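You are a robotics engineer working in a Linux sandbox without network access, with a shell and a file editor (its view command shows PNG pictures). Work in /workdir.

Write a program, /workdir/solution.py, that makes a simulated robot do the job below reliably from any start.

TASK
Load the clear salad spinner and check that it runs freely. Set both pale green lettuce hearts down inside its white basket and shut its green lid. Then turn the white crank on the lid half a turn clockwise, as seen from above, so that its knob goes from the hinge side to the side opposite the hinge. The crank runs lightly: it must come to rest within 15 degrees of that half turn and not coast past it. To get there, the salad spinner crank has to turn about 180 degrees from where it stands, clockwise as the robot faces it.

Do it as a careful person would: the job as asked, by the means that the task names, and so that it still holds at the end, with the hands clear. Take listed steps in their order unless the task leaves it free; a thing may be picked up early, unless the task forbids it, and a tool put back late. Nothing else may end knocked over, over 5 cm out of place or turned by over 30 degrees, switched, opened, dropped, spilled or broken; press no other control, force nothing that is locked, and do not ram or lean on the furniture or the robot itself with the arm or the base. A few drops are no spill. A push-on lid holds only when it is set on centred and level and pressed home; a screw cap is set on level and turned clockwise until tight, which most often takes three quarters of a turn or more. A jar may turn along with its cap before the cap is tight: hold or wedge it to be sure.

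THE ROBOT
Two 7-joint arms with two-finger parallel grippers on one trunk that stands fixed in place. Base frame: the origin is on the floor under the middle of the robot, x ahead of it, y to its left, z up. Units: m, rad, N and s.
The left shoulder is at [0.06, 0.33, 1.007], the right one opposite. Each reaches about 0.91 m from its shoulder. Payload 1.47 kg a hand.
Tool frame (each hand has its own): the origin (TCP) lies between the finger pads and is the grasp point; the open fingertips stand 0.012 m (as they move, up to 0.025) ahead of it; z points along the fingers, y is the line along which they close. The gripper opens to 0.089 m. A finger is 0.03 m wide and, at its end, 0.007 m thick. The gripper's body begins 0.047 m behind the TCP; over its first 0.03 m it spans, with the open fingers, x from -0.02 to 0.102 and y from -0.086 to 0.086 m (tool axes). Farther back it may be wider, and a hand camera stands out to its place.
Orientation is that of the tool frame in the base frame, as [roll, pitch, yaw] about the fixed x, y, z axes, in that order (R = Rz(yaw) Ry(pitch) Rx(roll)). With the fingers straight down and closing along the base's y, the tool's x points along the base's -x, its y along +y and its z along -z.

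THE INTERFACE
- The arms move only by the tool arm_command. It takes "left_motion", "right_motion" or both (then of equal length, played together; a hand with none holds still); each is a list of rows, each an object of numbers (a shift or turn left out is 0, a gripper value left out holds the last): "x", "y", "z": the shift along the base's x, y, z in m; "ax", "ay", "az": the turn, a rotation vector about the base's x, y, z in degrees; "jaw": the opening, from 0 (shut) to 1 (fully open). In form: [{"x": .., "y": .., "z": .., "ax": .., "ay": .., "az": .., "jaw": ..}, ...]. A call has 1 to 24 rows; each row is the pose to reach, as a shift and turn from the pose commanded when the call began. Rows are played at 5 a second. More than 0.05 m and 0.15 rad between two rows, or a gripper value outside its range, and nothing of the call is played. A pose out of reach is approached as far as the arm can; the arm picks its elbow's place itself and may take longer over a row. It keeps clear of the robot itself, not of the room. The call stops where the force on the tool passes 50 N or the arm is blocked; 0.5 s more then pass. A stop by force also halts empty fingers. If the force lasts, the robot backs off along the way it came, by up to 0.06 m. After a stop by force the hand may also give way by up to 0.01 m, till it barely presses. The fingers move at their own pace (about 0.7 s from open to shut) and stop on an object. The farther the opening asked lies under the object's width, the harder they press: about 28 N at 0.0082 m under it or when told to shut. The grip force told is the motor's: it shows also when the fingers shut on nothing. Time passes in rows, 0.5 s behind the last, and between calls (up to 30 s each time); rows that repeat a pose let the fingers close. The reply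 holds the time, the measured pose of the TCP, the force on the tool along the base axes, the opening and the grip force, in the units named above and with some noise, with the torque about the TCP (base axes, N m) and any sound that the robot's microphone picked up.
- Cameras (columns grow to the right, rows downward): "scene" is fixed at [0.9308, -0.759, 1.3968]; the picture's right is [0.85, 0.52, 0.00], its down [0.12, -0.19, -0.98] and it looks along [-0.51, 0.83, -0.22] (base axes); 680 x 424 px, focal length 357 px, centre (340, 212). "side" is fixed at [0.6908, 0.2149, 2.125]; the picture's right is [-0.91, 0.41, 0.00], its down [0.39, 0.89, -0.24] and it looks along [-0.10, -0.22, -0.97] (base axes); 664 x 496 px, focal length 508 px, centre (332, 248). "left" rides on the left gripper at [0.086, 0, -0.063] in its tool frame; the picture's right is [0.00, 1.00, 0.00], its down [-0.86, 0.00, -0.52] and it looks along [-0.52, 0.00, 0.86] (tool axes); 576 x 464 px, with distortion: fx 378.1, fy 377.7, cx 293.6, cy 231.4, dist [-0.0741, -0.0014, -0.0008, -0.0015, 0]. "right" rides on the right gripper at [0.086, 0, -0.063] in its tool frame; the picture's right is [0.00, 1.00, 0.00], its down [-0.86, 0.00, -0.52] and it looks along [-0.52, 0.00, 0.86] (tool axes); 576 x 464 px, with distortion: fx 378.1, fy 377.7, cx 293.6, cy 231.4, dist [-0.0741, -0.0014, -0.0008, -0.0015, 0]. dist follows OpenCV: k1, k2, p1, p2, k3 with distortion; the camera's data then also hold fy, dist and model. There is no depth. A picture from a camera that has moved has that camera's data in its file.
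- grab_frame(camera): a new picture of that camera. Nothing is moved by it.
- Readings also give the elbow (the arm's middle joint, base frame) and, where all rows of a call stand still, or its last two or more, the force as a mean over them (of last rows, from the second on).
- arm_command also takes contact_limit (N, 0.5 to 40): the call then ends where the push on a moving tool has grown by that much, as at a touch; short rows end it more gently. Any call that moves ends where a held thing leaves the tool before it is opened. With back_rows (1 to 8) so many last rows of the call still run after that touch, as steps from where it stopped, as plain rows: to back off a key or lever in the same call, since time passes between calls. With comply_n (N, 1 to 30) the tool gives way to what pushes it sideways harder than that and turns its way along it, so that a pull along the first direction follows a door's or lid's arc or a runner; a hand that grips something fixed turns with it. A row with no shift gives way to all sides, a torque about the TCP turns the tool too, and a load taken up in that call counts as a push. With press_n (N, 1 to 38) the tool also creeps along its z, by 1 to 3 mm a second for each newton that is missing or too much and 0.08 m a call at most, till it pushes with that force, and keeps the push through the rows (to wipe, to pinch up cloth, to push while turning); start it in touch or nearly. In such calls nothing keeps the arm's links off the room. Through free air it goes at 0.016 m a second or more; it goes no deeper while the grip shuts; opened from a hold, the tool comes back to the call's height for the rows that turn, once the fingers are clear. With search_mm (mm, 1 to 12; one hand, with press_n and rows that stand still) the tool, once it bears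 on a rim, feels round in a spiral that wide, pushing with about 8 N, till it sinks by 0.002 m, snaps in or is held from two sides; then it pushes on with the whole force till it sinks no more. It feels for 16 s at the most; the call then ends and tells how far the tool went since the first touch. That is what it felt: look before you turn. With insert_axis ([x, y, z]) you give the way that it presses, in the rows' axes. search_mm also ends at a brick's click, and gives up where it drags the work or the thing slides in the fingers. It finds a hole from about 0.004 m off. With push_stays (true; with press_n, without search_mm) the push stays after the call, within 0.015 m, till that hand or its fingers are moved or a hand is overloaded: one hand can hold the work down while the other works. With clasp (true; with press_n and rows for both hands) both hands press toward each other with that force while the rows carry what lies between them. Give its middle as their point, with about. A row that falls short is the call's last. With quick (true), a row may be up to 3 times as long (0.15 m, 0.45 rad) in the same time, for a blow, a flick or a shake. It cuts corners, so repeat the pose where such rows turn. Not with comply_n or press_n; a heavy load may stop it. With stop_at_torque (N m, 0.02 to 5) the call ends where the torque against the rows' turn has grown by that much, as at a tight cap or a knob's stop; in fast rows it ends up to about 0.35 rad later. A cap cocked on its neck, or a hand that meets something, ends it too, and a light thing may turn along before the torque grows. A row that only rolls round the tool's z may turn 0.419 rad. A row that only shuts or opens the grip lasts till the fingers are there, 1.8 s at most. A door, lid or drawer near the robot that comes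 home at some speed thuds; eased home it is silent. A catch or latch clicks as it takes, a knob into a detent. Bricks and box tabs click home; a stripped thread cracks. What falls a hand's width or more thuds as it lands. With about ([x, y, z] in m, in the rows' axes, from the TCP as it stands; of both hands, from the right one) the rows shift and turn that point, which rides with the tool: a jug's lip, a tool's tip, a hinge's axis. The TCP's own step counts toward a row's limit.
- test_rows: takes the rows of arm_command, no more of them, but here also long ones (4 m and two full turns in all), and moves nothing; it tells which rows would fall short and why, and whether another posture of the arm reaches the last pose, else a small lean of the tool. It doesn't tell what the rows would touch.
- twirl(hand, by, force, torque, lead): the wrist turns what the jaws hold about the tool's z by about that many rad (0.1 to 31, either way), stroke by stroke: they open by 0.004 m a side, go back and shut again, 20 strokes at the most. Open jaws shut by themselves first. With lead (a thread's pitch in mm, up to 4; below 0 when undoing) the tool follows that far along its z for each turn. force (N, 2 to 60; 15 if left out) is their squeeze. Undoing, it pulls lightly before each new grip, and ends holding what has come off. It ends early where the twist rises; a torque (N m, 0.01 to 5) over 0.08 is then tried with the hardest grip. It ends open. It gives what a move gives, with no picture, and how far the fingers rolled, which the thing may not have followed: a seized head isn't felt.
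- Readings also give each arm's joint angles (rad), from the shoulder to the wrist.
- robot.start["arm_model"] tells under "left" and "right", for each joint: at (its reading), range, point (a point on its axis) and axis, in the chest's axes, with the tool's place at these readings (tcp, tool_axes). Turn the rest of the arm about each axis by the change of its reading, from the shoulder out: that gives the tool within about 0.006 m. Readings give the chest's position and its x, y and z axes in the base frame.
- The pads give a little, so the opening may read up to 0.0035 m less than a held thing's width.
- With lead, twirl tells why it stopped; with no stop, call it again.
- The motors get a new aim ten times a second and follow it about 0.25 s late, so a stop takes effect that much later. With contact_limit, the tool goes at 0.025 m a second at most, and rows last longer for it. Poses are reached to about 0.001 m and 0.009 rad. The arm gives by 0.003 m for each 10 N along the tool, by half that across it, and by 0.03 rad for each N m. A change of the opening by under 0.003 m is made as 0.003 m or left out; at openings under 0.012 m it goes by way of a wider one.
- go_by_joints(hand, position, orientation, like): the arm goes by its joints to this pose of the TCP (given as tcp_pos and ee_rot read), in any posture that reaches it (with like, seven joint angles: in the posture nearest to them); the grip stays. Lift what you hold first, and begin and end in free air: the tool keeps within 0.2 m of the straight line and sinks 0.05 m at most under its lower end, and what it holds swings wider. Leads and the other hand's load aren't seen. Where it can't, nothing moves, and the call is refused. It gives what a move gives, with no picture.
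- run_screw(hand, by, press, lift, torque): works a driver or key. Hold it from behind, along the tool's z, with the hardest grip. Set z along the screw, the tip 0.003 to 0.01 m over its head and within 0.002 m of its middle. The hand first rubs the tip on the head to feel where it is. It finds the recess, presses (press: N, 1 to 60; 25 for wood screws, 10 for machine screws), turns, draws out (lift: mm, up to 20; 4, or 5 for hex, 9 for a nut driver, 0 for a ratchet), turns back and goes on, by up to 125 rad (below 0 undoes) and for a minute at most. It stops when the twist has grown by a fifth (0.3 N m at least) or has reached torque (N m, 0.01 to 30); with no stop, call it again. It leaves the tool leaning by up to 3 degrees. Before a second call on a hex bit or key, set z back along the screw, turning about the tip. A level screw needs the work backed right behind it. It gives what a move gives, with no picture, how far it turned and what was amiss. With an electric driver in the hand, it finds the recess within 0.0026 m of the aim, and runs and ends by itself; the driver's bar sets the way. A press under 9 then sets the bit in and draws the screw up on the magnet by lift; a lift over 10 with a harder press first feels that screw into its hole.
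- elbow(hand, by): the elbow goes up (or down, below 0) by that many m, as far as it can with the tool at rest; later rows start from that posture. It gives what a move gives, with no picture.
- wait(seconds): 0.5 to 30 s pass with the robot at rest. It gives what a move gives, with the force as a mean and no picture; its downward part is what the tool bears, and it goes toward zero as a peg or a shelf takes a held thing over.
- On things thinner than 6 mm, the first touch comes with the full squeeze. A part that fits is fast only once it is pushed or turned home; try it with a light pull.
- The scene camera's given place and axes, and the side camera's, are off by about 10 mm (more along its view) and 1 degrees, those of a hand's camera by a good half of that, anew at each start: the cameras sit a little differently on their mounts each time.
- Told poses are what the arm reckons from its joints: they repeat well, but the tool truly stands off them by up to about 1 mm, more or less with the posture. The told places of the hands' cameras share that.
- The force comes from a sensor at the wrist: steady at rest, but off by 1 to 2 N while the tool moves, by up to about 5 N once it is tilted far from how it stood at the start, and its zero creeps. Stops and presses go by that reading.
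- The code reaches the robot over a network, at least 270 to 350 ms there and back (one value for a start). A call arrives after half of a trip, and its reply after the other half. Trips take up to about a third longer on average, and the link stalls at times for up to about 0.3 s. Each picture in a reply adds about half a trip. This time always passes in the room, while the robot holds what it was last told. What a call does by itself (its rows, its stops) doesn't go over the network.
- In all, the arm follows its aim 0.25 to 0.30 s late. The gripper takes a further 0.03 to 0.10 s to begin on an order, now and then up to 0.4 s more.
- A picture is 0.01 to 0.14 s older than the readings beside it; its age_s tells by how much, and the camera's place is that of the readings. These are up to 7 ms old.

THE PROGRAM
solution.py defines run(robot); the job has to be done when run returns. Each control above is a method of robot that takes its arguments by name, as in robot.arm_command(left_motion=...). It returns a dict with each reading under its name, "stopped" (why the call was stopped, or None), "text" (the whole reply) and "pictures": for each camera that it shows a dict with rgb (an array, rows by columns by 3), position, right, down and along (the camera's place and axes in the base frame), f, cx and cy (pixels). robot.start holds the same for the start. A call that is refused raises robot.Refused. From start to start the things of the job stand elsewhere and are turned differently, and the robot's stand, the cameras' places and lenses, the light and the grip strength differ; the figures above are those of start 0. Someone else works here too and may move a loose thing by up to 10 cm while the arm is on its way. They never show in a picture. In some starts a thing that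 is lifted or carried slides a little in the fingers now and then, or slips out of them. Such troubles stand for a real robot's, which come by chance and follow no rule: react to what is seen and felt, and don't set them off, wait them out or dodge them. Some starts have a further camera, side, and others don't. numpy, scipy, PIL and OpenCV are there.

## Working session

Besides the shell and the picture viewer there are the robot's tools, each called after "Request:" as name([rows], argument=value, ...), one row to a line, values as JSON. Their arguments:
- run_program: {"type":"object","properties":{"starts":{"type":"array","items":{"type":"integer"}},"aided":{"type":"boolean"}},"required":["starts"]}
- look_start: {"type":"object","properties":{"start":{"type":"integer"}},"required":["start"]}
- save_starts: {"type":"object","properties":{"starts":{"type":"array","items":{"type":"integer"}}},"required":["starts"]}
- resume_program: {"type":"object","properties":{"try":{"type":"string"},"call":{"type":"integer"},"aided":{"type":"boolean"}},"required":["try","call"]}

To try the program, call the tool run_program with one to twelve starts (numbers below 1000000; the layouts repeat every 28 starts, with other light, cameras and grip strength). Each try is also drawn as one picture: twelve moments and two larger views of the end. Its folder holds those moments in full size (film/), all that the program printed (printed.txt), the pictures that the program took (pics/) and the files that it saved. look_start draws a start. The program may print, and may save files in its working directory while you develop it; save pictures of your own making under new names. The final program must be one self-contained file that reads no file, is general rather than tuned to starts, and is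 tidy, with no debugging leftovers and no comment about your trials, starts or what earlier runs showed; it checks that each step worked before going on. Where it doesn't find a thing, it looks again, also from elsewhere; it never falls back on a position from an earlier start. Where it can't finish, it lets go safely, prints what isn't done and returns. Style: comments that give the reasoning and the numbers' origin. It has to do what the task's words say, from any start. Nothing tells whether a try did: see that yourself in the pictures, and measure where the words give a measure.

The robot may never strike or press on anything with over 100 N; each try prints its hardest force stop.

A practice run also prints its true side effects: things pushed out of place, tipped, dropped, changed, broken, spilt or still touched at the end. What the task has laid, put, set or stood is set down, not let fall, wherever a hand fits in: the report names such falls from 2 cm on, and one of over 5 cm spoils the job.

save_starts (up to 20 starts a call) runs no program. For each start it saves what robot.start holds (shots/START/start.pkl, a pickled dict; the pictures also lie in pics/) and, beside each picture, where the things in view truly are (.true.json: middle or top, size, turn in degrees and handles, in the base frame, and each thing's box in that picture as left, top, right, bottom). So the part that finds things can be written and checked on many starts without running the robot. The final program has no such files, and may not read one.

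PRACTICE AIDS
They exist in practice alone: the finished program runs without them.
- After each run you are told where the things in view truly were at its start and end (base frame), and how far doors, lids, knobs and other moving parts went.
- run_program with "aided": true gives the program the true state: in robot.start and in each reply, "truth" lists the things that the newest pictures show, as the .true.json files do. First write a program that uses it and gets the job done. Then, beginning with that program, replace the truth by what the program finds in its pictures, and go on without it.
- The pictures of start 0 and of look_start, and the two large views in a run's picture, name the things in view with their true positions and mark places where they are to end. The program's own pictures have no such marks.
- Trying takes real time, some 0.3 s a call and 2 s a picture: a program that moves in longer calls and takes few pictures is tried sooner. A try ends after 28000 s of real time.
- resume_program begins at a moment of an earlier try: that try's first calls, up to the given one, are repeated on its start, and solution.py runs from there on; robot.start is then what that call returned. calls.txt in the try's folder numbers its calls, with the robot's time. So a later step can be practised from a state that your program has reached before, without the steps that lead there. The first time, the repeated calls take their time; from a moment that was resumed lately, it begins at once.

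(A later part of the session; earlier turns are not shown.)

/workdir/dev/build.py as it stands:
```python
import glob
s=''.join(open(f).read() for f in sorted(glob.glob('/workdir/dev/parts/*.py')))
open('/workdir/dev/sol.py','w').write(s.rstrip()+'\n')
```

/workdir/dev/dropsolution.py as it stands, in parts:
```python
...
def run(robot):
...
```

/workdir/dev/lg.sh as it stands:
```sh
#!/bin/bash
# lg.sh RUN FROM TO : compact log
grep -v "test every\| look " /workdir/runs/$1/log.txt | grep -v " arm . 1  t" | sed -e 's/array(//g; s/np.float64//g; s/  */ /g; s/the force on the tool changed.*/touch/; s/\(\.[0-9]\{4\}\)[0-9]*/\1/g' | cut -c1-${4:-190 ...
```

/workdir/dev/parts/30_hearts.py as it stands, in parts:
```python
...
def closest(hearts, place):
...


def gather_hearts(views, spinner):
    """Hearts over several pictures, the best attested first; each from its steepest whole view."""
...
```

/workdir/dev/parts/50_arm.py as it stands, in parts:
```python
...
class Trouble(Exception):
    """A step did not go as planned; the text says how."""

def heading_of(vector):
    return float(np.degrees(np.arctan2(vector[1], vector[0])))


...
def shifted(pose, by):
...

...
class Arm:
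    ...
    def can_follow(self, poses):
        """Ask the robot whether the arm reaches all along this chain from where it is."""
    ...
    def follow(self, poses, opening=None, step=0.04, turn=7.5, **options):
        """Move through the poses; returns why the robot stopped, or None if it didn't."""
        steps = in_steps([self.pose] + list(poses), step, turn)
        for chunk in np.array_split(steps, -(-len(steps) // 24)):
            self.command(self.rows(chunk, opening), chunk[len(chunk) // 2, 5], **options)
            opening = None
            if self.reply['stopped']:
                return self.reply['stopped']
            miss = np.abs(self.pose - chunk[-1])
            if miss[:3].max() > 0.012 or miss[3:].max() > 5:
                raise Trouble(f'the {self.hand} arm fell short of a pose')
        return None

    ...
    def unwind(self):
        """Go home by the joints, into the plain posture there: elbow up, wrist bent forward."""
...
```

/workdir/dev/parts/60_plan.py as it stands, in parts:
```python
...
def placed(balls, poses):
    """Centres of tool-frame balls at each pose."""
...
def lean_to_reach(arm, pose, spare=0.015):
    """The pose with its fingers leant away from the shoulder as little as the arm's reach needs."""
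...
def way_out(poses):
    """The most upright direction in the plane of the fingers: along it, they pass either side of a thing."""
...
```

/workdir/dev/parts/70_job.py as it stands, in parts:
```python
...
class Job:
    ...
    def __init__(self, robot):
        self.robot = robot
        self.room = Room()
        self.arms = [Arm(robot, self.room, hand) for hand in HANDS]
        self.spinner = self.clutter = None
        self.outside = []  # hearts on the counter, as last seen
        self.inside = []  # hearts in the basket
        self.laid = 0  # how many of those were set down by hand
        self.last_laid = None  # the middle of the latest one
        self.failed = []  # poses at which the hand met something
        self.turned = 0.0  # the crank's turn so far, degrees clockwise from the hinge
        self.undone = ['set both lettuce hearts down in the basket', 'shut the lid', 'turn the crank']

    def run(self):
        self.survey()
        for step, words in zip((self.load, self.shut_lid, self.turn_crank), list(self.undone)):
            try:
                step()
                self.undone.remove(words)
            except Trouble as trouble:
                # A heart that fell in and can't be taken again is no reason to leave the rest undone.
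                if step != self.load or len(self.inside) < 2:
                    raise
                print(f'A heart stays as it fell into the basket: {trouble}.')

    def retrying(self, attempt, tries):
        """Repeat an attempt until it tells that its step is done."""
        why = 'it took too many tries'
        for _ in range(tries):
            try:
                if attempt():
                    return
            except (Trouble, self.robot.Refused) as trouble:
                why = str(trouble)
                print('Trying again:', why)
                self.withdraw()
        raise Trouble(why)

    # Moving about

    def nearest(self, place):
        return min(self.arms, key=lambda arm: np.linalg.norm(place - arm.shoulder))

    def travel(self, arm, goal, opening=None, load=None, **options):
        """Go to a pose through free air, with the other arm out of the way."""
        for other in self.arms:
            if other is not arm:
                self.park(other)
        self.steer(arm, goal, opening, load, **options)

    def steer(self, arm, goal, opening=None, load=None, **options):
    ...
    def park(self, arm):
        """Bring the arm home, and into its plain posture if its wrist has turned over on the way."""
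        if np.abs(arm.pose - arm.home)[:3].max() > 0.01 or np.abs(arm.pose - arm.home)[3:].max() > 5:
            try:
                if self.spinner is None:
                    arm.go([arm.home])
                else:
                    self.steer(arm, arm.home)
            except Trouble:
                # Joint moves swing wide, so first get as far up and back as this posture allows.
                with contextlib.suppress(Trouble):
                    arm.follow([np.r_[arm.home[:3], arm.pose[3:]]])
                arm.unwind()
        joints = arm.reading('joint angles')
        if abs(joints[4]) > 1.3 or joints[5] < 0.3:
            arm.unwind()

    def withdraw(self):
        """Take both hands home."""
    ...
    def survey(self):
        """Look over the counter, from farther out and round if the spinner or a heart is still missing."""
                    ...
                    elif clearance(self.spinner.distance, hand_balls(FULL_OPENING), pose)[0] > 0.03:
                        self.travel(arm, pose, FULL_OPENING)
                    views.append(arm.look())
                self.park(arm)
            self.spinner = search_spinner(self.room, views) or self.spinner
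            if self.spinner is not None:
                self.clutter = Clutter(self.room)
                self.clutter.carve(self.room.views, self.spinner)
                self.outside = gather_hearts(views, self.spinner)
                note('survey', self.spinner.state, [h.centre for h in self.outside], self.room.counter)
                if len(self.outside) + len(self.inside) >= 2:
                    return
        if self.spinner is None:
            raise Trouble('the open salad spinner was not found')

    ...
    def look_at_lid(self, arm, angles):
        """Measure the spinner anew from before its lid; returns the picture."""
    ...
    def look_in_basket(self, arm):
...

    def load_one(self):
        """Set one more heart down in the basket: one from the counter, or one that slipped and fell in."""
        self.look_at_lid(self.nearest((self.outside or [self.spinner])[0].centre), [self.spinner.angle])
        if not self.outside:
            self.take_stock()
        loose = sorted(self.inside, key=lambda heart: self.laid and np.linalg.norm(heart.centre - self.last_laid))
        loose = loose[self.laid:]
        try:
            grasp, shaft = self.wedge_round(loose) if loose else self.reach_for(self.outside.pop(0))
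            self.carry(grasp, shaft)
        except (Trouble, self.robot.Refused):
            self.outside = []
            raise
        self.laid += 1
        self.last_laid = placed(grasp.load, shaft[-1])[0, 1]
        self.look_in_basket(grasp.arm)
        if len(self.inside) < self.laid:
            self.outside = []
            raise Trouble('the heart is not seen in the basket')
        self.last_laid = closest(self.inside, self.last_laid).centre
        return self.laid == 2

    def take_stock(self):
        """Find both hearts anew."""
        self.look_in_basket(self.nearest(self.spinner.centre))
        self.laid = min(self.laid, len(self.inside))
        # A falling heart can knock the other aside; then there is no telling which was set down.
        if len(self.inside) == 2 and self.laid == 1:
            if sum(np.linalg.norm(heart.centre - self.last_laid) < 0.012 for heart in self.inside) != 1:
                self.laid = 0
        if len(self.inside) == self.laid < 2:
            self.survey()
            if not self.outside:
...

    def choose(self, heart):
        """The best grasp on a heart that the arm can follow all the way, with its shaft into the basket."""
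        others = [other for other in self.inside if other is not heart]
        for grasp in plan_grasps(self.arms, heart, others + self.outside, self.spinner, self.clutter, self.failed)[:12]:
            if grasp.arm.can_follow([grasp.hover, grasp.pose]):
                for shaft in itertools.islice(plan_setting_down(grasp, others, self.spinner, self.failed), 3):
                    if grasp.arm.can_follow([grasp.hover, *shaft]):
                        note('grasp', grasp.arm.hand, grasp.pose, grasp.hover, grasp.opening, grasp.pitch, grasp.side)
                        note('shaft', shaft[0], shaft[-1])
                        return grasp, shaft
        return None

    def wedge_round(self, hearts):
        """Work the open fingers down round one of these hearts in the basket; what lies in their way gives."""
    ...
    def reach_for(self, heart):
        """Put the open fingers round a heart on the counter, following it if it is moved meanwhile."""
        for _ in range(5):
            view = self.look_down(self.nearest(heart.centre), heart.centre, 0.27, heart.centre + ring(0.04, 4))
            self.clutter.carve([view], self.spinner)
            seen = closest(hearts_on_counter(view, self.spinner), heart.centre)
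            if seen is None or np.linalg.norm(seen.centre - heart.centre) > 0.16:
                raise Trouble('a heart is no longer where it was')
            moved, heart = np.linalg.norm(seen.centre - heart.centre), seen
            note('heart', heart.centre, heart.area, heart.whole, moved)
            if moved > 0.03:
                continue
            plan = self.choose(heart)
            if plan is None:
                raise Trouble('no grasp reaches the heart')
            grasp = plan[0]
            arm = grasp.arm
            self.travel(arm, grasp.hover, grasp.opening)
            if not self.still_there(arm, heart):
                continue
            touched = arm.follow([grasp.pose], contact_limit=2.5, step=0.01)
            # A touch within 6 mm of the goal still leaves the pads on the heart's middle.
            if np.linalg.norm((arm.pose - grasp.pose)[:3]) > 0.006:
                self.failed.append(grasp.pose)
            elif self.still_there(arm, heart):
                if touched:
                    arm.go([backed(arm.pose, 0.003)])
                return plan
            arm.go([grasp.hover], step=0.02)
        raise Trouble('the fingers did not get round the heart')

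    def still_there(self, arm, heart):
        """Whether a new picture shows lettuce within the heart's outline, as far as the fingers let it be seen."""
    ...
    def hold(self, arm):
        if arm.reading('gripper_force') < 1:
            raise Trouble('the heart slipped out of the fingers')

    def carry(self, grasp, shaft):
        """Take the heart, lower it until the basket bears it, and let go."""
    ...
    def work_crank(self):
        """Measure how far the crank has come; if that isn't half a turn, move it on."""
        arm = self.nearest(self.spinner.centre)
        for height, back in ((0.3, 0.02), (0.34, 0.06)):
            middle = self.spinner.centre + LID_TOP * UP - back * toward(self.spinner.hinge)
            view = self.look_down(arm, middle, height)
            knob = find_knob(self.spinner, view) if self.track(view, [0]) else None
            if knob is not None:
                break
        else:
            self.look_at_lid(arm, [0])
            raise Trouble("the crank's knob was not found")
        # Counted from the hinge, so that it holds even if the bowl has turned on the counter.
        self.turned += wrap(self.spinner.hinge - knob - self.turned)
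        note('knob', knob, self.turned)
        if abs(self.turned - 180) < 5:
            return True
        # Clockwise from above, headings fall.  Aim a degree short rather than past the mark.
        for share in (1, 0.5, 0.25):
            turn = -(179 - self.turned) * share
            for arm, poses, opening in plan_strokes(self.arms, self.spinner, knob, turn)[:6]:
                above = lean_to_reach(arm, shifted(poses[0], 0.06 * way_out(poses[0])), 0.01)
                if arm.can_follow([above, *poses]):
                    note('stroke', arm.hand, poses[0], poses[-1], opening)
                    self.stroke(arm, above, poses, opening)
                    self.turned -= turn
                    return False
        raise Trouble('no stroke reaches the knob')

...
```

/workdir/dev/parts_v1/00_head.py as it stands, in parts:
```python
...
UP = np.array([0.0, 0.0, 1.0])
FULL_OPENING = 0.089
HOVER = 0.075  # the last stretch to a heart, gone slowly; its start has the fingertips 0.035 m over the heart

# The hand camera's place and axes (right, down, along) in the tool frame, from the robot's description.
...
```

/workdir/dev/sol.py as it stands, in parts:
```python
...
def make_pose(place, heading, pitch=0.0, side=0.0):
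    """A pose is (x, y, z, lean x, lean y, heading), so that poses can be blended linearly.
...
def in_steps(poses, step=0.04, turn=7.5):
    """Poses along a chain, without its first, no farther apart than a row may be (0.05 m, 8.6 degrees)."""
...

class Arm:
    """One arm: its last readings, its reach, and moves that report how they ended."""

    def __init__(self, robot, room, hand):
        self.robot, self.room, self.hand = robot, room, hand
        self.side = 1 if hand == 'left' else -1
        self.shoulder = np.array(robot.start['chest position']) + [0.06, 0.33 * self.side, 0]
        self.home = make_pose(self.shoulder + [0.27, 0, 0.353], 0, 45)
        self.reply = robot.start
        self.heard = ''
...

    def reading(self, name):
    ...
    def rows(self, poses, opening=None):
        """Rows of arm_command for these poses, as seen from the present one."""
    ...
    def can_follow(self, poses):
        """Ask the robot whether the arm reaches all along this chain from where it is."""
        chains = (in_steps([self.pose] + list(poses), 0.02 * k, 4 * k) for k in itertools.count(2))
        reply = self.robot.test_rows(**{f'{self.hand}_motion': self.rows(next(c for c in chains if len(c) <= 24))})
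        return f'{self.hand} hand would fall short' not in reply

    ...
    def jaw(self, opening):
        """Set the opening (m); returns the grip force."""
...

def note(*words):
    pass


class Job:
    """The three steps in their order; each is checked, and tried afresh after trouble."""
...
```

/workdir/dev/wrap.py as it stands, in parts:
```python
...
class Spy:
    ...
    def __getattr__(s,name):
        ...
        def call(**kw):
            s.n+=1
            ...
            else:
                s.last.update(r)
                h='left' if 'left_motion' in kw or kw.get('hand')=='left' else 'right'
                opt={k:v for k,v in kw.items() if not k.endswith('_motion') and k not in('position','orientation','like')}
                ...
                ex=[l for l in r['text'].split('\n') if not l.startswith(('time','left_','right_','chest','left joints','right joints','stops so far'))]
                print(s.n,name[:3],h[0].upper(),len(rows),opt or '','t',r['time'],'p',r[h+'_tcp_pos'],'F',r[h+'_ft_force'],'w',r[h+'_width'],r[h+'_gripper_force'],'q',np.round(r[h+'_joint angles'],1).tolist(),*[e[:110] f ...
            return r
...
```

View /workdir/view/m.png

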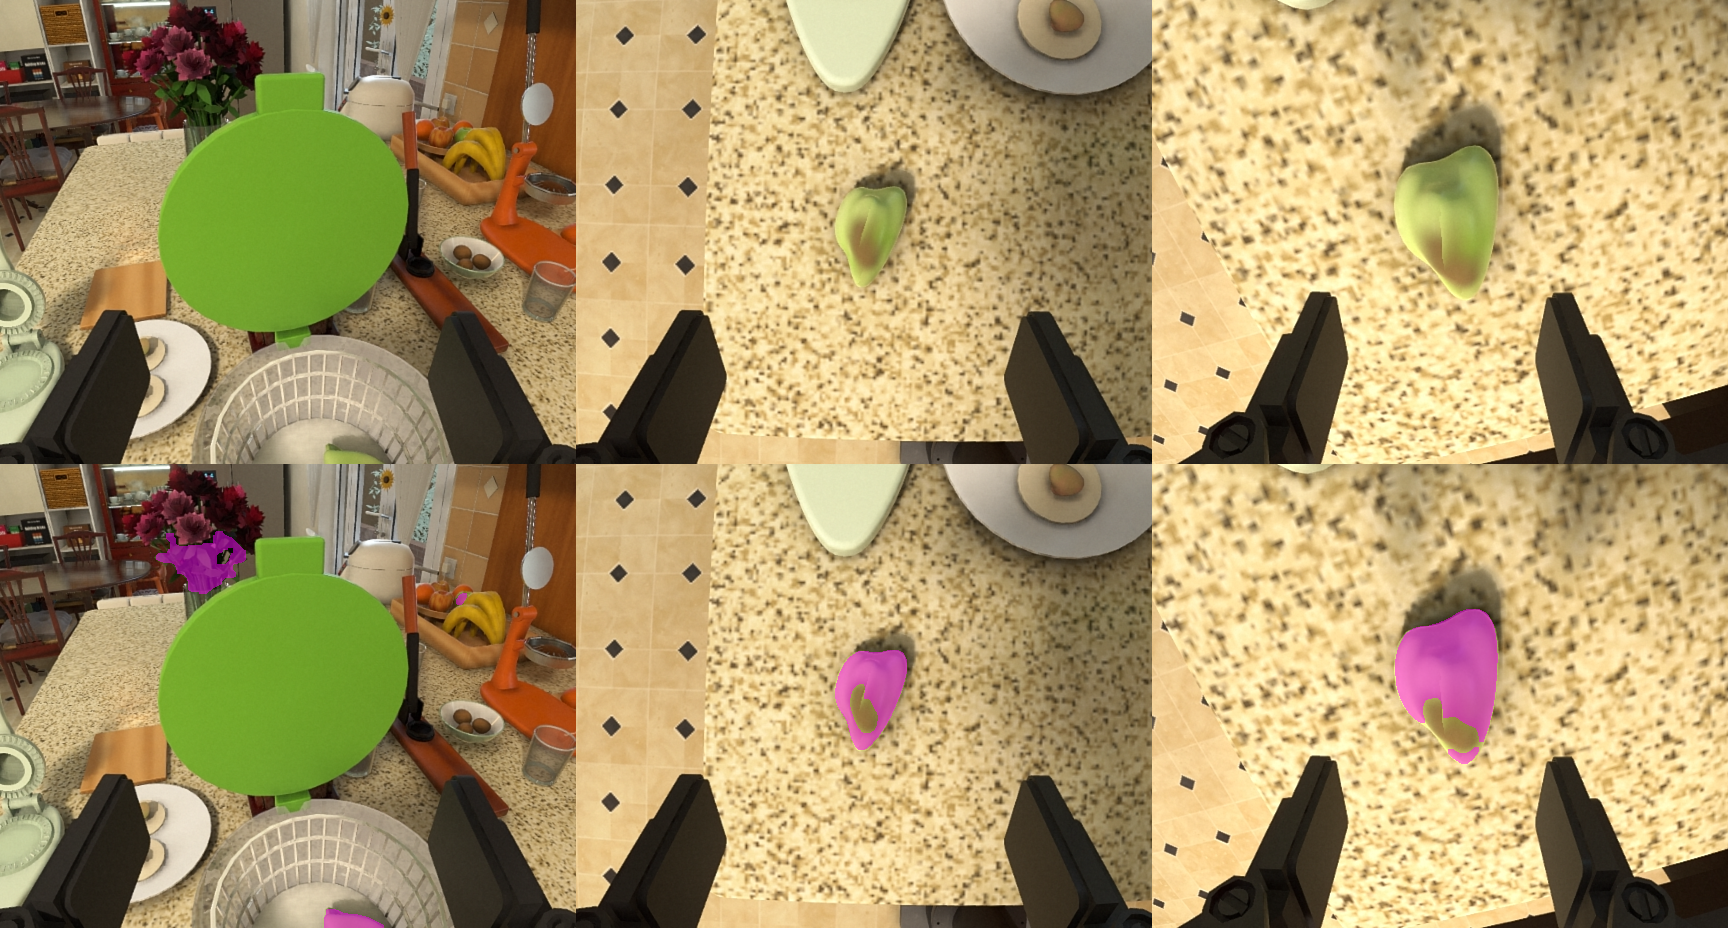

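```bash
cd /workdir; grep -v "test " runs/024_start5/log.txt | grep -A16 "grasp left \[ 0.6141" | sed 's/  */ /g' | cut -c1-170
```

```text
 # grasp left [ 0.6141 0.0682 0.9593 6.4549 17.7295 12. ] [ 0.6009 0.0318 1.0729 6.4549 17.7295 12. ] 0.06786175133796861 10 16
 # shaft [ 0.6205 0.0306 1.1053 4.8057 -0.2528 42. ] [ 0.6205 0.0306 0.9653 -4.0148 4.4589 42. ]
201 arm L 11 t 320.6 p [0.601, 0.0327, 1.0721] F [-0.7, 0.1, 0.1] w 0.068 0.2 q [1.1, 1.0, -1.3, 0.8, 0.6, 1.8, 0.4]
202 arm L 12 {'contact_limit': 6} t 326.3 p [0.6132, 0.0676, 0.9623] F [-1.7, -0.5, 5.3] w 0.068 0.1 q [1.3, 1.0, -1.4, 1.3, 0.7, 1.5, 0.3]
203 arm L 1 t 327.9 p [0.613, 0.0677, 0.962] F [-1.9, -0.2, 5.6] w 0.0648 0.0 q [1.3, 1.0, -1.4, 1.3, 0.7, 1.5, 0.3]
204 arm L 1 t 329.5 p [0.6134, 0.0671, 0.962] F [-3.2, -0.7, 6.0] w 0.0621 0.6 q [1.3, 1.0, -1.4, 1.3, 0.7, 1.5, 0.3]
205 arm L 1 t 331.1 p [0.6132, 0.0677, 0.9621] F [-3.2, -0.5, 6.2] w 0.0592 0.6 q [1.3, 1.0, -1.4, 1.3, 0.7, 1.5, 0.3]
206 arm L 1 t 332.1 p [0.6135, 0.0675, 0.9623] F [-2.3, -0.5, 4.6] w 0.056 0.0 q [1.3, 1.0, -1.4, 1.3, 0.7, 1.5, 0.3]
207 arm L 1 t 333.2 p [0.6133, 0.0679, 0.9622] F [-1.9, -0.2, 5.4] w 0.0531 0.5 q [1.3, 1.0, -1.4, 1.3, 0.7, 1.5, 0.3]
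208 arm L 1 t 334.8 p [0.6131, 0.068, 0.9622] F [-2.2, -0.3, 5.8] w 0.0504 0.0 q [1.3, 1.0, -1.4, 1.3, 0.7, 1.5, 0.3]
209 arm L 1 t 336.1 p [0.6132, 0.0678, 0.9623] F [-1.4, -0.4, 5.7] w 0.0496 7.7 q [1.3, 1.0, -1.4, 1.3, 0.7, 1.5, 0.3]
210 arm L 2 t 338.1 p [0.6114, 0.0587, 0.9848] F [-0.6, 0.2, -0.5] w 0.0496 7.8 q [1.3, 1.0, -1.4, 1.2, 0.7, 1.5, 0.3]
211 arm L 7 t 340.4 p [0.621, 0.0301, 0.9937] F [-0.6, -0.3, -0.3] w 0.0496 7.4 q [0.9, 1.0, -1.2, 0.8, 0.9, 1.8, 0.9]
212 arm L 5 {'contact_limit': 2} t 342.0 p [0.6201, 0.0309, 0.9715] F [-0.4, -0.1, -0.1] w 0.0451 0.1 q [1.0, 1.0, -1.2, 0.9, 0.9, 1.7, 0.9] stopped in row 3 (left hand):
213 arm L 1 t 343.3 p [0.6198, 0.0306, 0.9716] F [-0.5, -0.1, 0.1] w 0.0552 0.1 q [1.0, 1.0, -1.2, 0.9, 0.9, 1.7, 0.9]
214 arm L 10 t 346.1 p [0.6204, 0.0309, 1.105] F [0.0, -0.1, 0.2] w 0.0552 0.2 q [0.9, 0.8, -1.2, 0.7, 0.8, 1.8, 1.0]
216 arm L 13 t 350.0 p [0.3303, 0.33, 1.3605] F [-0.6, -0.3, 0.3] w 0.0552 0.0 q [2.5, 0.9, -3.0, 1.9, 0.5, 1.5, -0.4]
```

```bash
cd /workdir; cat > dev/ed.py <<'E'
import os
H='/workdir/dev/parts/30_hearts.py'; S='/workdir/dev/parts/20_spinner.py'; A='/workdir/dev/parts/50_arm.py'; P='/workdir/dev/parts/60_plan.py'; J='/workdir/dev/parts/70_job.py'; C='/workdir/dev/parts/10_camera.py'; D='/workdir/dev/parts/00_head.py'
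def sub(path, old, new, count=1):
    s=open(path).read()
    assert old in s, (path, old[:60])
    open(path,'w').write(s.replace(old,new,count))
def between(path, a, b, new):
    s=open(path).read()
    i=s.index(a); j=s.index(b,i) if b else len(s)
    open(path,'w').write(s[:i]+new+s[j:])
def build(): os.system('python /workdir/dev/build.py; cd /workdir/dev; python -c "import sol"')
E
cd dev; python - <<'E'
from ed import *
between(J,"    def retrying","    # Moving about",'''    def retrying(self, attempt, tries):
        """Repeat an attempt until it tells that its step is done, or the same trouble comes three times running."""
        troubles = []
        for _ in range(tries):
            try:
                if attempt():
                    return
                troubles = []
            except (Trouble, self.robot.Refused) as trouble:
                troubles.append(str(trouble))
                if troubles[-3:] == [str(trouble)] * 3 and not isinstance(trouble, Slip):
                    raise
                print('Trying again:', trouble)
                self.withdraw()
        raise Trouble('it took too many tries')

''')
sub(J,"except Trouble as trouble:\n                # A heart","except (Trouble, self.robot.Refused) as trouble:\n                # A heart")
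sub(A,'''def heading_of''','''class Slip(Trouble):
    """A held heart left the fingers, which is no reason to give up."""


def heading_of''')
sub(J,"raise Trouble('the heart slipped out of the fingers')","raise Slip('the heart slipped out of the fingers')")
sub(A,'''            if self.reply['stopped']:
                return''','''            if 'held thing left the tool' in (self.reply['stopped'] or ''):
                raise Slip(f'what the {self.hand} hand held slipped out of its fingers')
            if self.reply['stopped']:
                return''')
sub(J,'''        for other in self.arms:
            if other is not arm:
                self.park(other)
        self.steer(arm, goal, opening, load, **options)
''','''        self.make_way(arm)
        self.steer(arm, goal, opening, load, **options)

    def make_way(self, arm):
        for other in self.arms:
            if other is not arm:
                self.park(other)
''')
sub(J,'''        if abs(joints[4]) > 1.3 or joints[5] < 0.3:
            arm.unwind()''','''        if joints[1] > 0 or abs(joints[2]) > 1.3 or abs(joints[4]) > 1.3 or joints[5] < 0.3:
            with contextlib.suppress(self.robot.Refused):
                arm.unwind()''')
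sub(J,"if its wrist has turned over on the way","if its shoulder or wrist has turned over on the way")
sub(J,"            if grasp.arm.can_follow([grasp.hover, grasp.pose]):","            self.make_way(grasp.arm)\n            if grasp.arm.can_follow([grasp.hover, grasp.pose]):")
sub(J,'''                above = lean_to_reach(arm, shifted(poses[0], 0.06 * way_out(poses[0])), 0.01)
''','''                above = lean_to_reach(arm, shifted(poses[0], 0.06 * way_out(poses[0])), 0.01)
                self.make_way(arm)
''')
sub(J,"self.outside = gather_hearts(views, self.spinner)","self.outside = [heart for heart in gather_hearts(views, self.spinner)\n                                if np.linalg.norm(heart.centre - self.nearest(heart.centre).shoulder) < ARM_REACH]")
sub(D,"FULL_OPENING = 0.089\n","FULL_OPENING = 0.089\nARM_REACH = 0.91\n")
between(J,"    def load_one","    def choose",'''    def load_one(self):
        """Set one more heart down in the basket: one from the counter, or one that slipped and fell in."""
        self.look_at_lid(self.nearest((self.outside or [self.spinner])[0].centre), [self.spinner.angle])
        if self.unsure:
            self.take_stock()
        if len(self.inside) == self.laid and not self.outside:
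            self.survey()
            if not self.outside:
                raise Trouble('a lettuce heart was not found')
        self.unsure = True
        loose = sorted(self.inside, key=lambda heart: self.laid and np.linalg.norm(heart.centre - self.last_laid))
        grasp, shaft = self.wedge_round(loose[self.laid:]) if loose[self.laid:] else self.reach_for(self.outside.pop(0))
        self.carry(grasp, shaft)
        self.laid += 1
        self.last_laid = placed(grasp.load, shaft[-1])[0, 1]
        self.look_in_basket(grasp.arm)
        if len(self.inside) < self.laid:
            raise Trouble('the heart is not seen in the basket')
        self.last_laid = closest(self.inside, self.last_laid).centre
        self.unsure = False
        return self.laid == 2

    def take_stock(self):
        """After trouble, see what lies in the basket."""
        self.look_in_basket(self.nearest(self.spinner.centre))
        self.laid = min(self.laid, len(self.inside))
        # A falling heart can knock the other aside; then there is no telling which was set down.
        if len(self.inside) == 2 and self.laid == 1:
            if sum(np.linalg.norm(heart.centre - self.last_laid) < 0.012 for heart in self.inside) != 1:
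                self.laid = 0

''')
sub(J,'''        if self.unsure:
            self.take_stock()
''','''        if self.unsure:
            self.take_stock()
        if self.laid == 2:
            return True
''')
sub(J,"        self.failed = []  #","        self.unsure = False  # whether the basket may hold something else by now\n        self.failed = []  #")
sub(J,'''        for _ in range(5):
            view = self.look_down''','''        for attempt in range(4):
            view = self.look_down''')
sub(J,'''            if not self.still_there(arm, heart):
                continue
''','''            # A heart that lay still since the last attempt needs no further looks, which its brown spot can upset.
            settled = attempt > 0 and moved < 0.003
            if not (settled or self.still_there(arm, heart)):
                continue
''')
sub(J,"            elif self.still_there(arm, heart):","            elif settled or self.still_there(arm, heart):")
build()
s=open('wrap.py').read()
s=s.replace("'q',np.round","'e',round(r[h+'_elbow'][2],2),'q',np.round"); open('wrap.py','w').write(s)
E
cd ..; cp dev/devsolution.py solution.py
```

```text
(no output)
```

Request:
run_program(starts=[0,7,8,9,11,12], aided=true)

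```text
start 0: the simulator could not run this start; take another

start 7: the simulator could not run this start; take another

start 8: the simulator could not run this start; take another

start 9: the simulator could not run this start; take another

start 11: the simulator could not run this start; take another

start 12: the simulator could not run this start; take another
```

```bash
cd /workdir; df -h . /tmp | cat; free -m; du -sh runs shots view; ls runs | tail -4; cat solution.py; ps aux --sort=-rss | head -5 | cut -c1-150
```

```text
Filesystem      Size  Used Avail Use% Mounted on
/dev/vda        252G  3.1G   79G   4% /
/dev/vda        252G  3.1G   79G   4% /
               total        used        free      shared  buff/cache   available
Mem:            3984         265        3808          13          69        3718
Swap:              0           0           0
1.5G	runs
208M	shots
32M	view
025_start12
025_start7
025_start8
025_start9
import sys; sys.path.insert(0,'/workdir/dev')
import numpy as np
np.set_printoptions(precision=4,suppress=True,linewidth=250)
import sol, wrap as W
def run(robot):
    r=W.Spy(robot); sol.note=r.note
    try: sol.run(r)
    finally: r.save()
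USER       PID %CPU %MEM    VSZ   RSS TTY      STAT START   TIME COMMAND
root         1  0.2  0.3  65020 13032 ?        S<Ll 05:00   2:05 /process_api --firecracker-init --addr 0.0.0.0:2024 --max-ws-buffer-size 32768 --bloc
agent      446  0.0  0.1   6024  4988 ?        Ss   05:00   0:00 bash /dev/fd/3
agent     3838  0.0  0.1   7112  4224 ?        R    16:47   0:00 ps aux --sort=-rss
```

```bash
cd /workdir/dev; python - <<'E'
from ed import *
between(A,"        chains = (","        return f'{self.hand} hand would",'''        chain = [self.pose] + list(poses)
        steps = in_steps(chain)
        # A test takes 24 rows: the chain's own poses first, then as many as fit of those between.
        between = [i for i, step in enumerate(steps) if not any(np.allclose(step, pose) for pose in chain)]
        picks = sorted(spread(np.setdiff1d(range(len(steps)), between), 24) + spread(between, 24 - len(poses)))
        reply = self.robot.test_rows(**{f'{self.hand}_motion': self.rows(steps[picks[-24:]])})
''')
sub(A,"class Arm:",'''def spread(items, most):
    """No more than so many of the items, evenly picked."""
    return [items[i] for i in np.linspace(len(items) - 1, 0, np.clip(most, 0, len(items))).round().astype(int)]


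class Arm:''')
build()
for f in ('devsolution.py','dropsolution.py'):
    s=open(f).read()
    s=s.replace("def run(robot):\n","def run(robot):\n    import signal\n    def late(*a): raise TimeoutError('dev watchdog')\n    signal.signal(signal.SIGALRM,late); signal.alarm(2400); signal.signal(signal.SIGVTALRM,late); signal.setitimer(signal.ITIMER_VIRTUAL,400)\n")
    open(f,'w').write(s)
import sol, numpy as np
class R:
    start={'chest position':[0,0,1.007],'left_tcp_pos':[.33,.33,1.36],'left_ee_rot':[3.14,-.7,0],'left_joint angles':[0]*7}
    def test_rows(s,**k): print(len(k['left_motion']),np.round([r['az'] for r in k['left_motion']]).astype(int).tolist()); return {'text':''}
a=sol.Arm(R(),None,'left'); print(a.pose)
p=sol.make_pose([.6,.1,1.1],100,10)
a.can_follow([p]); a.can_follow([p,sol.make_pose([.6,.1,1.1],-200,20)]); a.can_follow([sol.make_pose([.6,.1,1.1],100-6*i,10) for i in range(32)]); a.can_follow([a.pose])
E
cd ..; cp dev/devsolution.py solution.py; grep -n "while \|itertools.count" dev/sol.py; for s in 0 7 8 9 11 12; do echo == $s; cat runs/025_start$s/printed.txt; dev/lg.sh 025_start$s 1 200 120 | grep "# still\|# landed\|# press\|# inside\|test \|REF\|go_" | tr '\n' ' ' | cut -c1-700; echo; done
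```

```text
[ 3.30000000e-01  3.30000000e-01  1.36000000e+00  4.01070094e+01
 -9.91537918e-02 -3.33097064e-02]
20 [4, 8, 12, 17, 21, 26, 31, 35, 40, 45, 50, 55, 60, 66, 71, 76, 81, 87, 92, 97]
24 [4, 17, 31, 45, 55, 71, 87, 97, 85, 66, 46, 26, 12, -8, -29, -51, -72, -94, -115, -130, -151, -171, -190, -196]
24 [97, 92, 80, 74, 68, 57, 51, 45, 33, 27, 22, 10, 4, -8, -14, -19, -31, -37, -43, -55, -60, -66, -78, -84]
1 [0]
1114:                # Unroll the wrist while the fingers still hang down.
1272:        while True:
1360:        The tab's faces can't be reached while it stands upright.  The hand turns along with the lid,
== 0
 # still 1.0 0.9545  # still 0.9734 0.8404  # landed -0.0005  # inside [([ 0.6704, -0.076 , 0.946 ]), (0.0025))]  # still 1.0 1.0  # still 0.92 1.0  # landed 0.0022  # inside [([ 0.6208, -0.027 , 0.946 ]), (0.0029)), ([ 0.6714, -0.078 , 0.946 ]), (0.0026))]  # press 10 0.0077   # press 16 0.0008 heard: click 

== 7
 # still 1.0 1.0  # still 0.9507 0.9840  # landed -0.0007  # inside [([ 0.619 , -0.0912, 0.945 ]), (0.0030))]  # still 1.0 1.0  # still 1.0 0.9518  # landed -0.0026  # inside [([ 0.6193, -0.0903, 0.9453]), 0.0031), ([ 0.6896, -0.0898, 0.9453]), 0.0028)]  # press 10 0.0001  

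== 8
 # still 1.0 1.0  # landed -0.0017  # inside [([0.668 , 0.0246, 0.9461]), (0.0028))]  # still 1.0 1.0  # still 1.0 1.0  # landed -0.0034  # inside [([0.6198, 0.0764, 0.946 ]), 0.0028), ([0.6694, 0.0255, 0.946 ]), 0.0030)]  # press 10 0.0008  

== 9
 # still 1.0 0.9645  # still 1.0 0.9960  # landed -0.0031  # inside [([ 0.6346, -0.0225, 0.9466]), (0.0026))]  # still 1.0 1.0  # still 1.0 0.9142  # landed 0.0009  # inside [([ 0.6335, -0.0194, 0.9466]), 0.0031), ([0.6381, 0.0419, 0.9466]), 0.0032)]  # press 10 0.0007  

== 11
 # still 1.0 1.0  # still 1.0 1.0  # landed -0.0033  # inside [([0.6709, 0.0265, 0.9468]), (0.0028))]  # still 1.0 0.9418  # still 1.0 0.9806 67 test left hand would fall short: row 12 (row 12: joint 1 at its end (1 is at the shoulder); short by 0.018 m and 0.01 68 test left hand would fall short: row 13 (row 13: joint 1 at its end (1 is at the shoulder); short by 0.021 m and 0.01  # landed -0.0035  # inside [([0.6714, 0.0272, 0.9467]), (0.0028)), ([0.612 , 0.0592, 0.9467]), (0.0027))]  # press 10 -0.0006  

== 12
 # still 1.0 0.9407  # still 1.0 0.9367  # landed -0.0003  # inside [([0.6312, 0.024 , 0.9483]), (0.0026))]  # still 1.0 0.9770  # still 0.8969 0.9531  # landed -0.0030  # inside [([ 0.6671, -0.0281, 0.9482]), 0.0031), ([0.631 , 0.024 , 0.9482]), 0.0027)]  # press 10 -0.0016  
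```

```bash
cd /workdir/dev; python - <<'E'
from ed import *
between(J,"        opening = arm.reading('width')\n        while True","    def hold",'''        step = 0.003  # the least that the gripper makes
        opening = arm.reading('width')
        while opening > 0.031:  # no heart is narrower
            opening -= step
            force = arm.jaw(opening)
            if force > 3.5:
                return
            if force > 0.7:
                # A whole further step would press too hard; a finer one has to start from wider open.
                touch = opening + force / stiffness
                arm.jaw(touch + 0.001)
                opening = touch - 0.0022
                if arm.jaw(opening) > 3:
                    return
        raise Trouble('the fingers closed on no heart')

''')
build()
E
cat > final.py <<'E'
"""writes the self-contained /workdir/solution.py"""
import re,subprocess
subprocess.run(['python','/workdir/dev/build.py'])
s=open('/workdir/dev/sol.py').read()
s=s.replace("def note(*words):\n    pass\n\n\n","")
s=re.sub(r"^ *note\(.*\)\n","",s,flags=re.M)
assert 'note(' not in s
compile(s,'solution.py','exec')
open('/workdir/solution.py','w').write(s)
print(len(s.splitlines()),'lines; longest',max(map(len,s.splitlines())))
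E
cd ..; cp dev/devsolution.py solution.py
```

```text
(no output)
```

Request:
run_program(starts=[14,15,17], aided=true)

```text
start 14: the program ran to its end; ended at 349 s after 183 calls; force stops 0; side effects: none; picture: runs/026_start14/film.png
truly, at the start (base frame, m): lettuce heart middle [0.662, 0.244, 0.932], turned 105.0 degrees; salad spinner basket inside top [0.65, 0.0, 0.926], turned -90.0 degrees; lettuce heart middle [0.537, -0.448, 0.93], turned -83.0 degrees; salad spinner lid middle [0.782, 0.0, 1.172], turned to 90.0 degrees (shut 0.0, open 100.0); salad spinner crank middle [0.808, 0.0, 1.137], turned to -90.0 degrees (shut 0.0, open 360.0)
truly, at the end (base frame, m): lettuce heart middle [0.665, -0.034, 0.948], turned 139.0 degrees; salad spinner basket inside top [0.65, 0.0, 0.926], turned -55.0 degrees; lettuce heart middle [0.631, 0.029, 0.946], turned -7.0 degrees; salad spinner lid middle [0.646, 0.0, 1.044], turned to -0.0 degrees (shut 0.0, open 100.0); salad spinner crank middle [0.618, 0.0, 1.07], turned to 89.7 degrees (shut 0.0, open 360.0)
truly, parts that move: salad spinner lid turns from 0 (shut) to 100 (open) degrees: 90 at the start, -0 to 90 on the way, -0 at the end; salad spinner crank turns from 0 (shut) to 360 (open) degrees: -90 at the start, -90 to 89.7 on the way, 89.7 at the end; salad spinner basket turns from 0 (shut) to 360 (open) degrees: -0 at the start, -0.7 to 684.8 on the way, 684.8 at the end; coffee mill crank turns from 0 (shut) to 360 (open) degrees: 0 at the start, 0 to 0 on the way, 0 at the end; coffee mill drawer slides from 0 (shut) to 75 (open) mm: 0 at the start, 0 to 0 on the way, 0 at the end; peninsula top drawer slides from 0 (shut) to 408 (open) mm: 0 at the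 start, 0 to 0 on the way, 0 at the end; peninsula third drawer slides from 0 (shut) to 408 (open) mm: 0 at the start, 0 to 0 on the way, 0 at the end; dumpling press lever turns from 0 (shut) to 105 (open) degrees: 105 at the start, 105 to 105 on the way, 105 at the end
Trying again: what the left hand held slipped out of its fingers
Done: both hearts are in the basket, the lid is shut and the crank has made half a turn.

start 15: the program ran to its end; ended at 242 s after 130 calls; force stops 0; side effects: none; picture: runs/026_start15/film.png
truly, at the start (base frame, m): lettuce heart middle [0.518, 0.346, 0.932], turned -132.0 degrees; salad spinner basket inside top [0.65, -0.05, 0.926], turned -90.0 degrees; lettuce heart middle [0.612, -0.398, 0.93], turned -3.0 degrees; salad spinner lid middle [0.782, -0.05, 1.172], turned to 90.0 degrees (shut 0.0, open 100.0); salad spinner crank middle [0.808, -0.05, 1.137], turned to -90.0 degrees (shut 0.0, open 360.0)
truly, at the end (base frame, m): lettuce heart middle [0.63, -0.079, 0.948], turned -147.0 degrees; salad spinner basket inside top [0.649, -0.05, 0.926], turned -64.0 degrees; lettuce heart middle [0.657, -0.008, 0.946], turned 39.0 degrees; salad spinner lid middle [0.645, -0.05, 1.044], turned to -0.0 degrees (shut 0.0, open 100.0); salad spinner crank middle [0.618, -0.049, 1.07], turned to 91.0 degrees (shut 0.0, open 360.0)
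truly, parts that move: salad spinner lid turns from 0 (shut) to 100 (open) degrees: 90 at the start, -0 to 90 on the way, -0 at the end; salad spinner crank turns from 0 (shut) to 360 (open) degrees: -90 at the start, -90 to 91 on the way, 91 at the end; salad spinner basket turns from 0 (shut) to 360 (open) degrees: -0 at the start, -0.3 to 694.2 on the way, 694.2 at the end; peninsula top drawer slides from 0 (shut) to 408 (open) mm: 0 at the start, 0 to 0 on the way, 0 at the end; peninsula third drawer slides from 0 (shut) to 408 (open) mm: 0 at the start, 0 to 0 on the way, 0 at the end; coffee mill crank turns from 0 (shut) to 360 (open) degrees: 0 at the start, 0 to 0 on the way, 0 at the end; coffee mill drawer slides from 0 (shut) to 75 (open) mm: 0 at the start, 0 to 0 on the way, 0 at the end; nutcracker lever turns from 0 (shut) to 105 (open) degrees: 105 at the start, 105 to 105 on the way, 105 at the end
Done: both hearts are in the basket, the lid is shut and the crank has made half a turn.

start 17: the program ran to its end; ended at 258 s after 131 calls; force stops 0; side effects: none; picture: runs/026_start17/film.png
truly, at the start (base frame, m): lettuce heart middle [0.643, 0.451, 0.932], turned 155.0 degrees; salad spinner basket inside top [0.65, 0.0, 0.926], turned -90.0 degrees; lettuce heart middle [0.543, -0.344, 0.93], turned 55.0 degrees; salad spinner lid middle [0.782, 0.0, 1.172], turned to 90.0 degrees (shut 0.0, open 100.0); salad spinner crank middle [0.808, 0.0, 1.137], turned to -90.0 degrees (shut 0.0, open 360.0)
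truly, at the end (base frame, m): lettuce heart middle [0.685, -0.011, 0.948], turned 147.0 degrees; salad spinner basket inside top [0.65, 0.0, 0.926], turned -59.0 degrees; lettuce heart middle [0.622, -0.015, 0.946], turned 78.0 degrees; salad spinner lid middle [0.646, 0.0, 1.044], turned to -0.0 degrees (shut 0.0, open 100.0); salad spinner crank middle [0.619, 0.0, 1.07], turned to 90.6 degrees (shut 0.0, open 360.0)
truly, parts that move: salad spinner lid turns from 0 (shut) to 100 (open) degrees: 90 at the start, -0 to 90 on the way, -0 at the end; salad spinner crank turns from 0 (shut) to 360 (open) degrees: -90 at the start, -90 to 90.6 on the way, 90.6 at the end; salad spinner basket turns from 0 (shut) to 360 (open) degrees: -0 at the start, -1.2 to 689.3 on the way, 689.3 at the end; coffee mill crank turns from 0 (shut) to 360 (open) degrees: 0 at the start, 0 to 0 on the way, 0 at the end; coffee mill drawer slides from 0 (shut) to 75 (open) mm: 0 at the start, 0 to 0 on the way, 0 at the end; peninsula top drawer slides from 0 (shut) to 408 (open) mm: 0 at the start, 0 to 0 on the way, 0 at the end; peninsula third drawer slides from 0 (shut) to 408 (open) mm: 0 at the start, 0 to 0 on the way, 0 at the end; dumpling press lever turns from 0 (shut) to 105 (open) degrees: 105 at the start, 105 to 105 on the way, 105 at the end
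Done: both hearts are in the basket, the lid is shut and the crank has made half a turn.
```

```bash
cd /workdir; ls runs | tail -4; dev/lg.sh 026_start14 13 200 150 | grep "#\|touch\|test" | head -30; python dev/final.py; head -12 solution.py
```

```text
025_start9
026_start14
026_start15
026_start17
 # survey [ 0.6522 0.001 -0.0424 89.8953] [[ 0.5374, -0.4492, 0.9312]), [0.6638, 0.241 , 0.9312])] 0.9091
 # track [ 0.6512 0.0045 -1.0566 89.9602]
 # heart [ 0.5374 -0.4493 0.9312] 0.0028 True 0.0001
 # grasp right [ 0.5359 -0.4482 0.9386 1.3917 -9.9027 -82. ] [ 0.5341 -0.4353 1.0125 1.3917 -9.9027 -82. ] 0.0588 10 0
 # shaft [ 0.6497 0.0331 1.0979 11.0956 8.3947 -45.5239] [ 0.6497 0.0331 0.9579 4.2813 4.2037 -45.5239]
 # still 1.0 1.0
 # still 1.0 0.9742
 # landed -0.0029
 # inside [([0.6525, 0.0338, 0.9472]), (0.0029))]
 # track [ 0.6525 0.0037 -1.2764 89.9969]
 # heart [0.6655 0.2415 0.9313] 0.0026 True 0.0018
 # grasp left [ 0.6643 0.2426 0.9379 0.349 -9.9939 -88. ] [ 0.6638 0.2557 1.0118 0.349 -9.9939 -88. ] 0.0633 10 0
 # shaft [ 0.6438 -0.0315 1.0971 2.099 -21.0495 -88.8572] [ 0.6438 -0.0315 0.9571 0.3989 -19.996 -88.8572]
 # still 1.0 1.0
 # still 1.0 1.0
 # track [ 0.653 0.0039 -1.2529 90.0596]
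 # inside [([0.6527, 0.0338, 0.9473]), (0.0029))]
 # survey [ 0.6528 0.0011 -0.0342 89.9065] [[0.6654, 0.2426, 0.9312])] 0.9091
 # heart [0.6673 0.2427 0.9311] 0.0026 True 0.0018
 # grasp left [ 0.6657 0.2437 0.9378 1.0453 -9.9452 -84. ] [ 0.6644 0.2566 1.0117 1.0453 -9.9452 -84. ] 0.0633 10 0
 # shaft [ 0.6438 -0.0341 1.097 2.0316 -21.0561 -89.0406] [ 0.6438 -0.0341 0.957 0.3349 -19.9972 -89.0406]
 # still 1.0 1.0
 # still 1.0 1.0
 # landed -0.0035
 # inside [([0.653 , 0.0332, 0.9471]), 0.0030), ([ 0.6484, -0.0385, 0.9471]), 0.0027)]
 # track [ 0.6531 0.0036 -1.0324 90.1124]
 # track [ 0.6534 0.001 -0.0805 89.8036]
 # track [ 0.6571 -0.0004 -0.2772 59.0291]
 # track [ 0.6551 -0.0002 0.0675 59.1636]
 # track [0.6521 0.0008 0.3143 3.1675]
1485 lines; longest 122
"""Load the salad spinner with both lettuce hearts, shut its lid and give the crank half a turn."""
import contextlib
import itertools
from collections import namedtuple

import cv2
import numpy as np
from scipy.ndimage import distance_transform_edt, map_coordinates
from scipy.optimize import least_squares
from scipy.spatial.transform import Rotation

HANDS = ('left', 'right')
```

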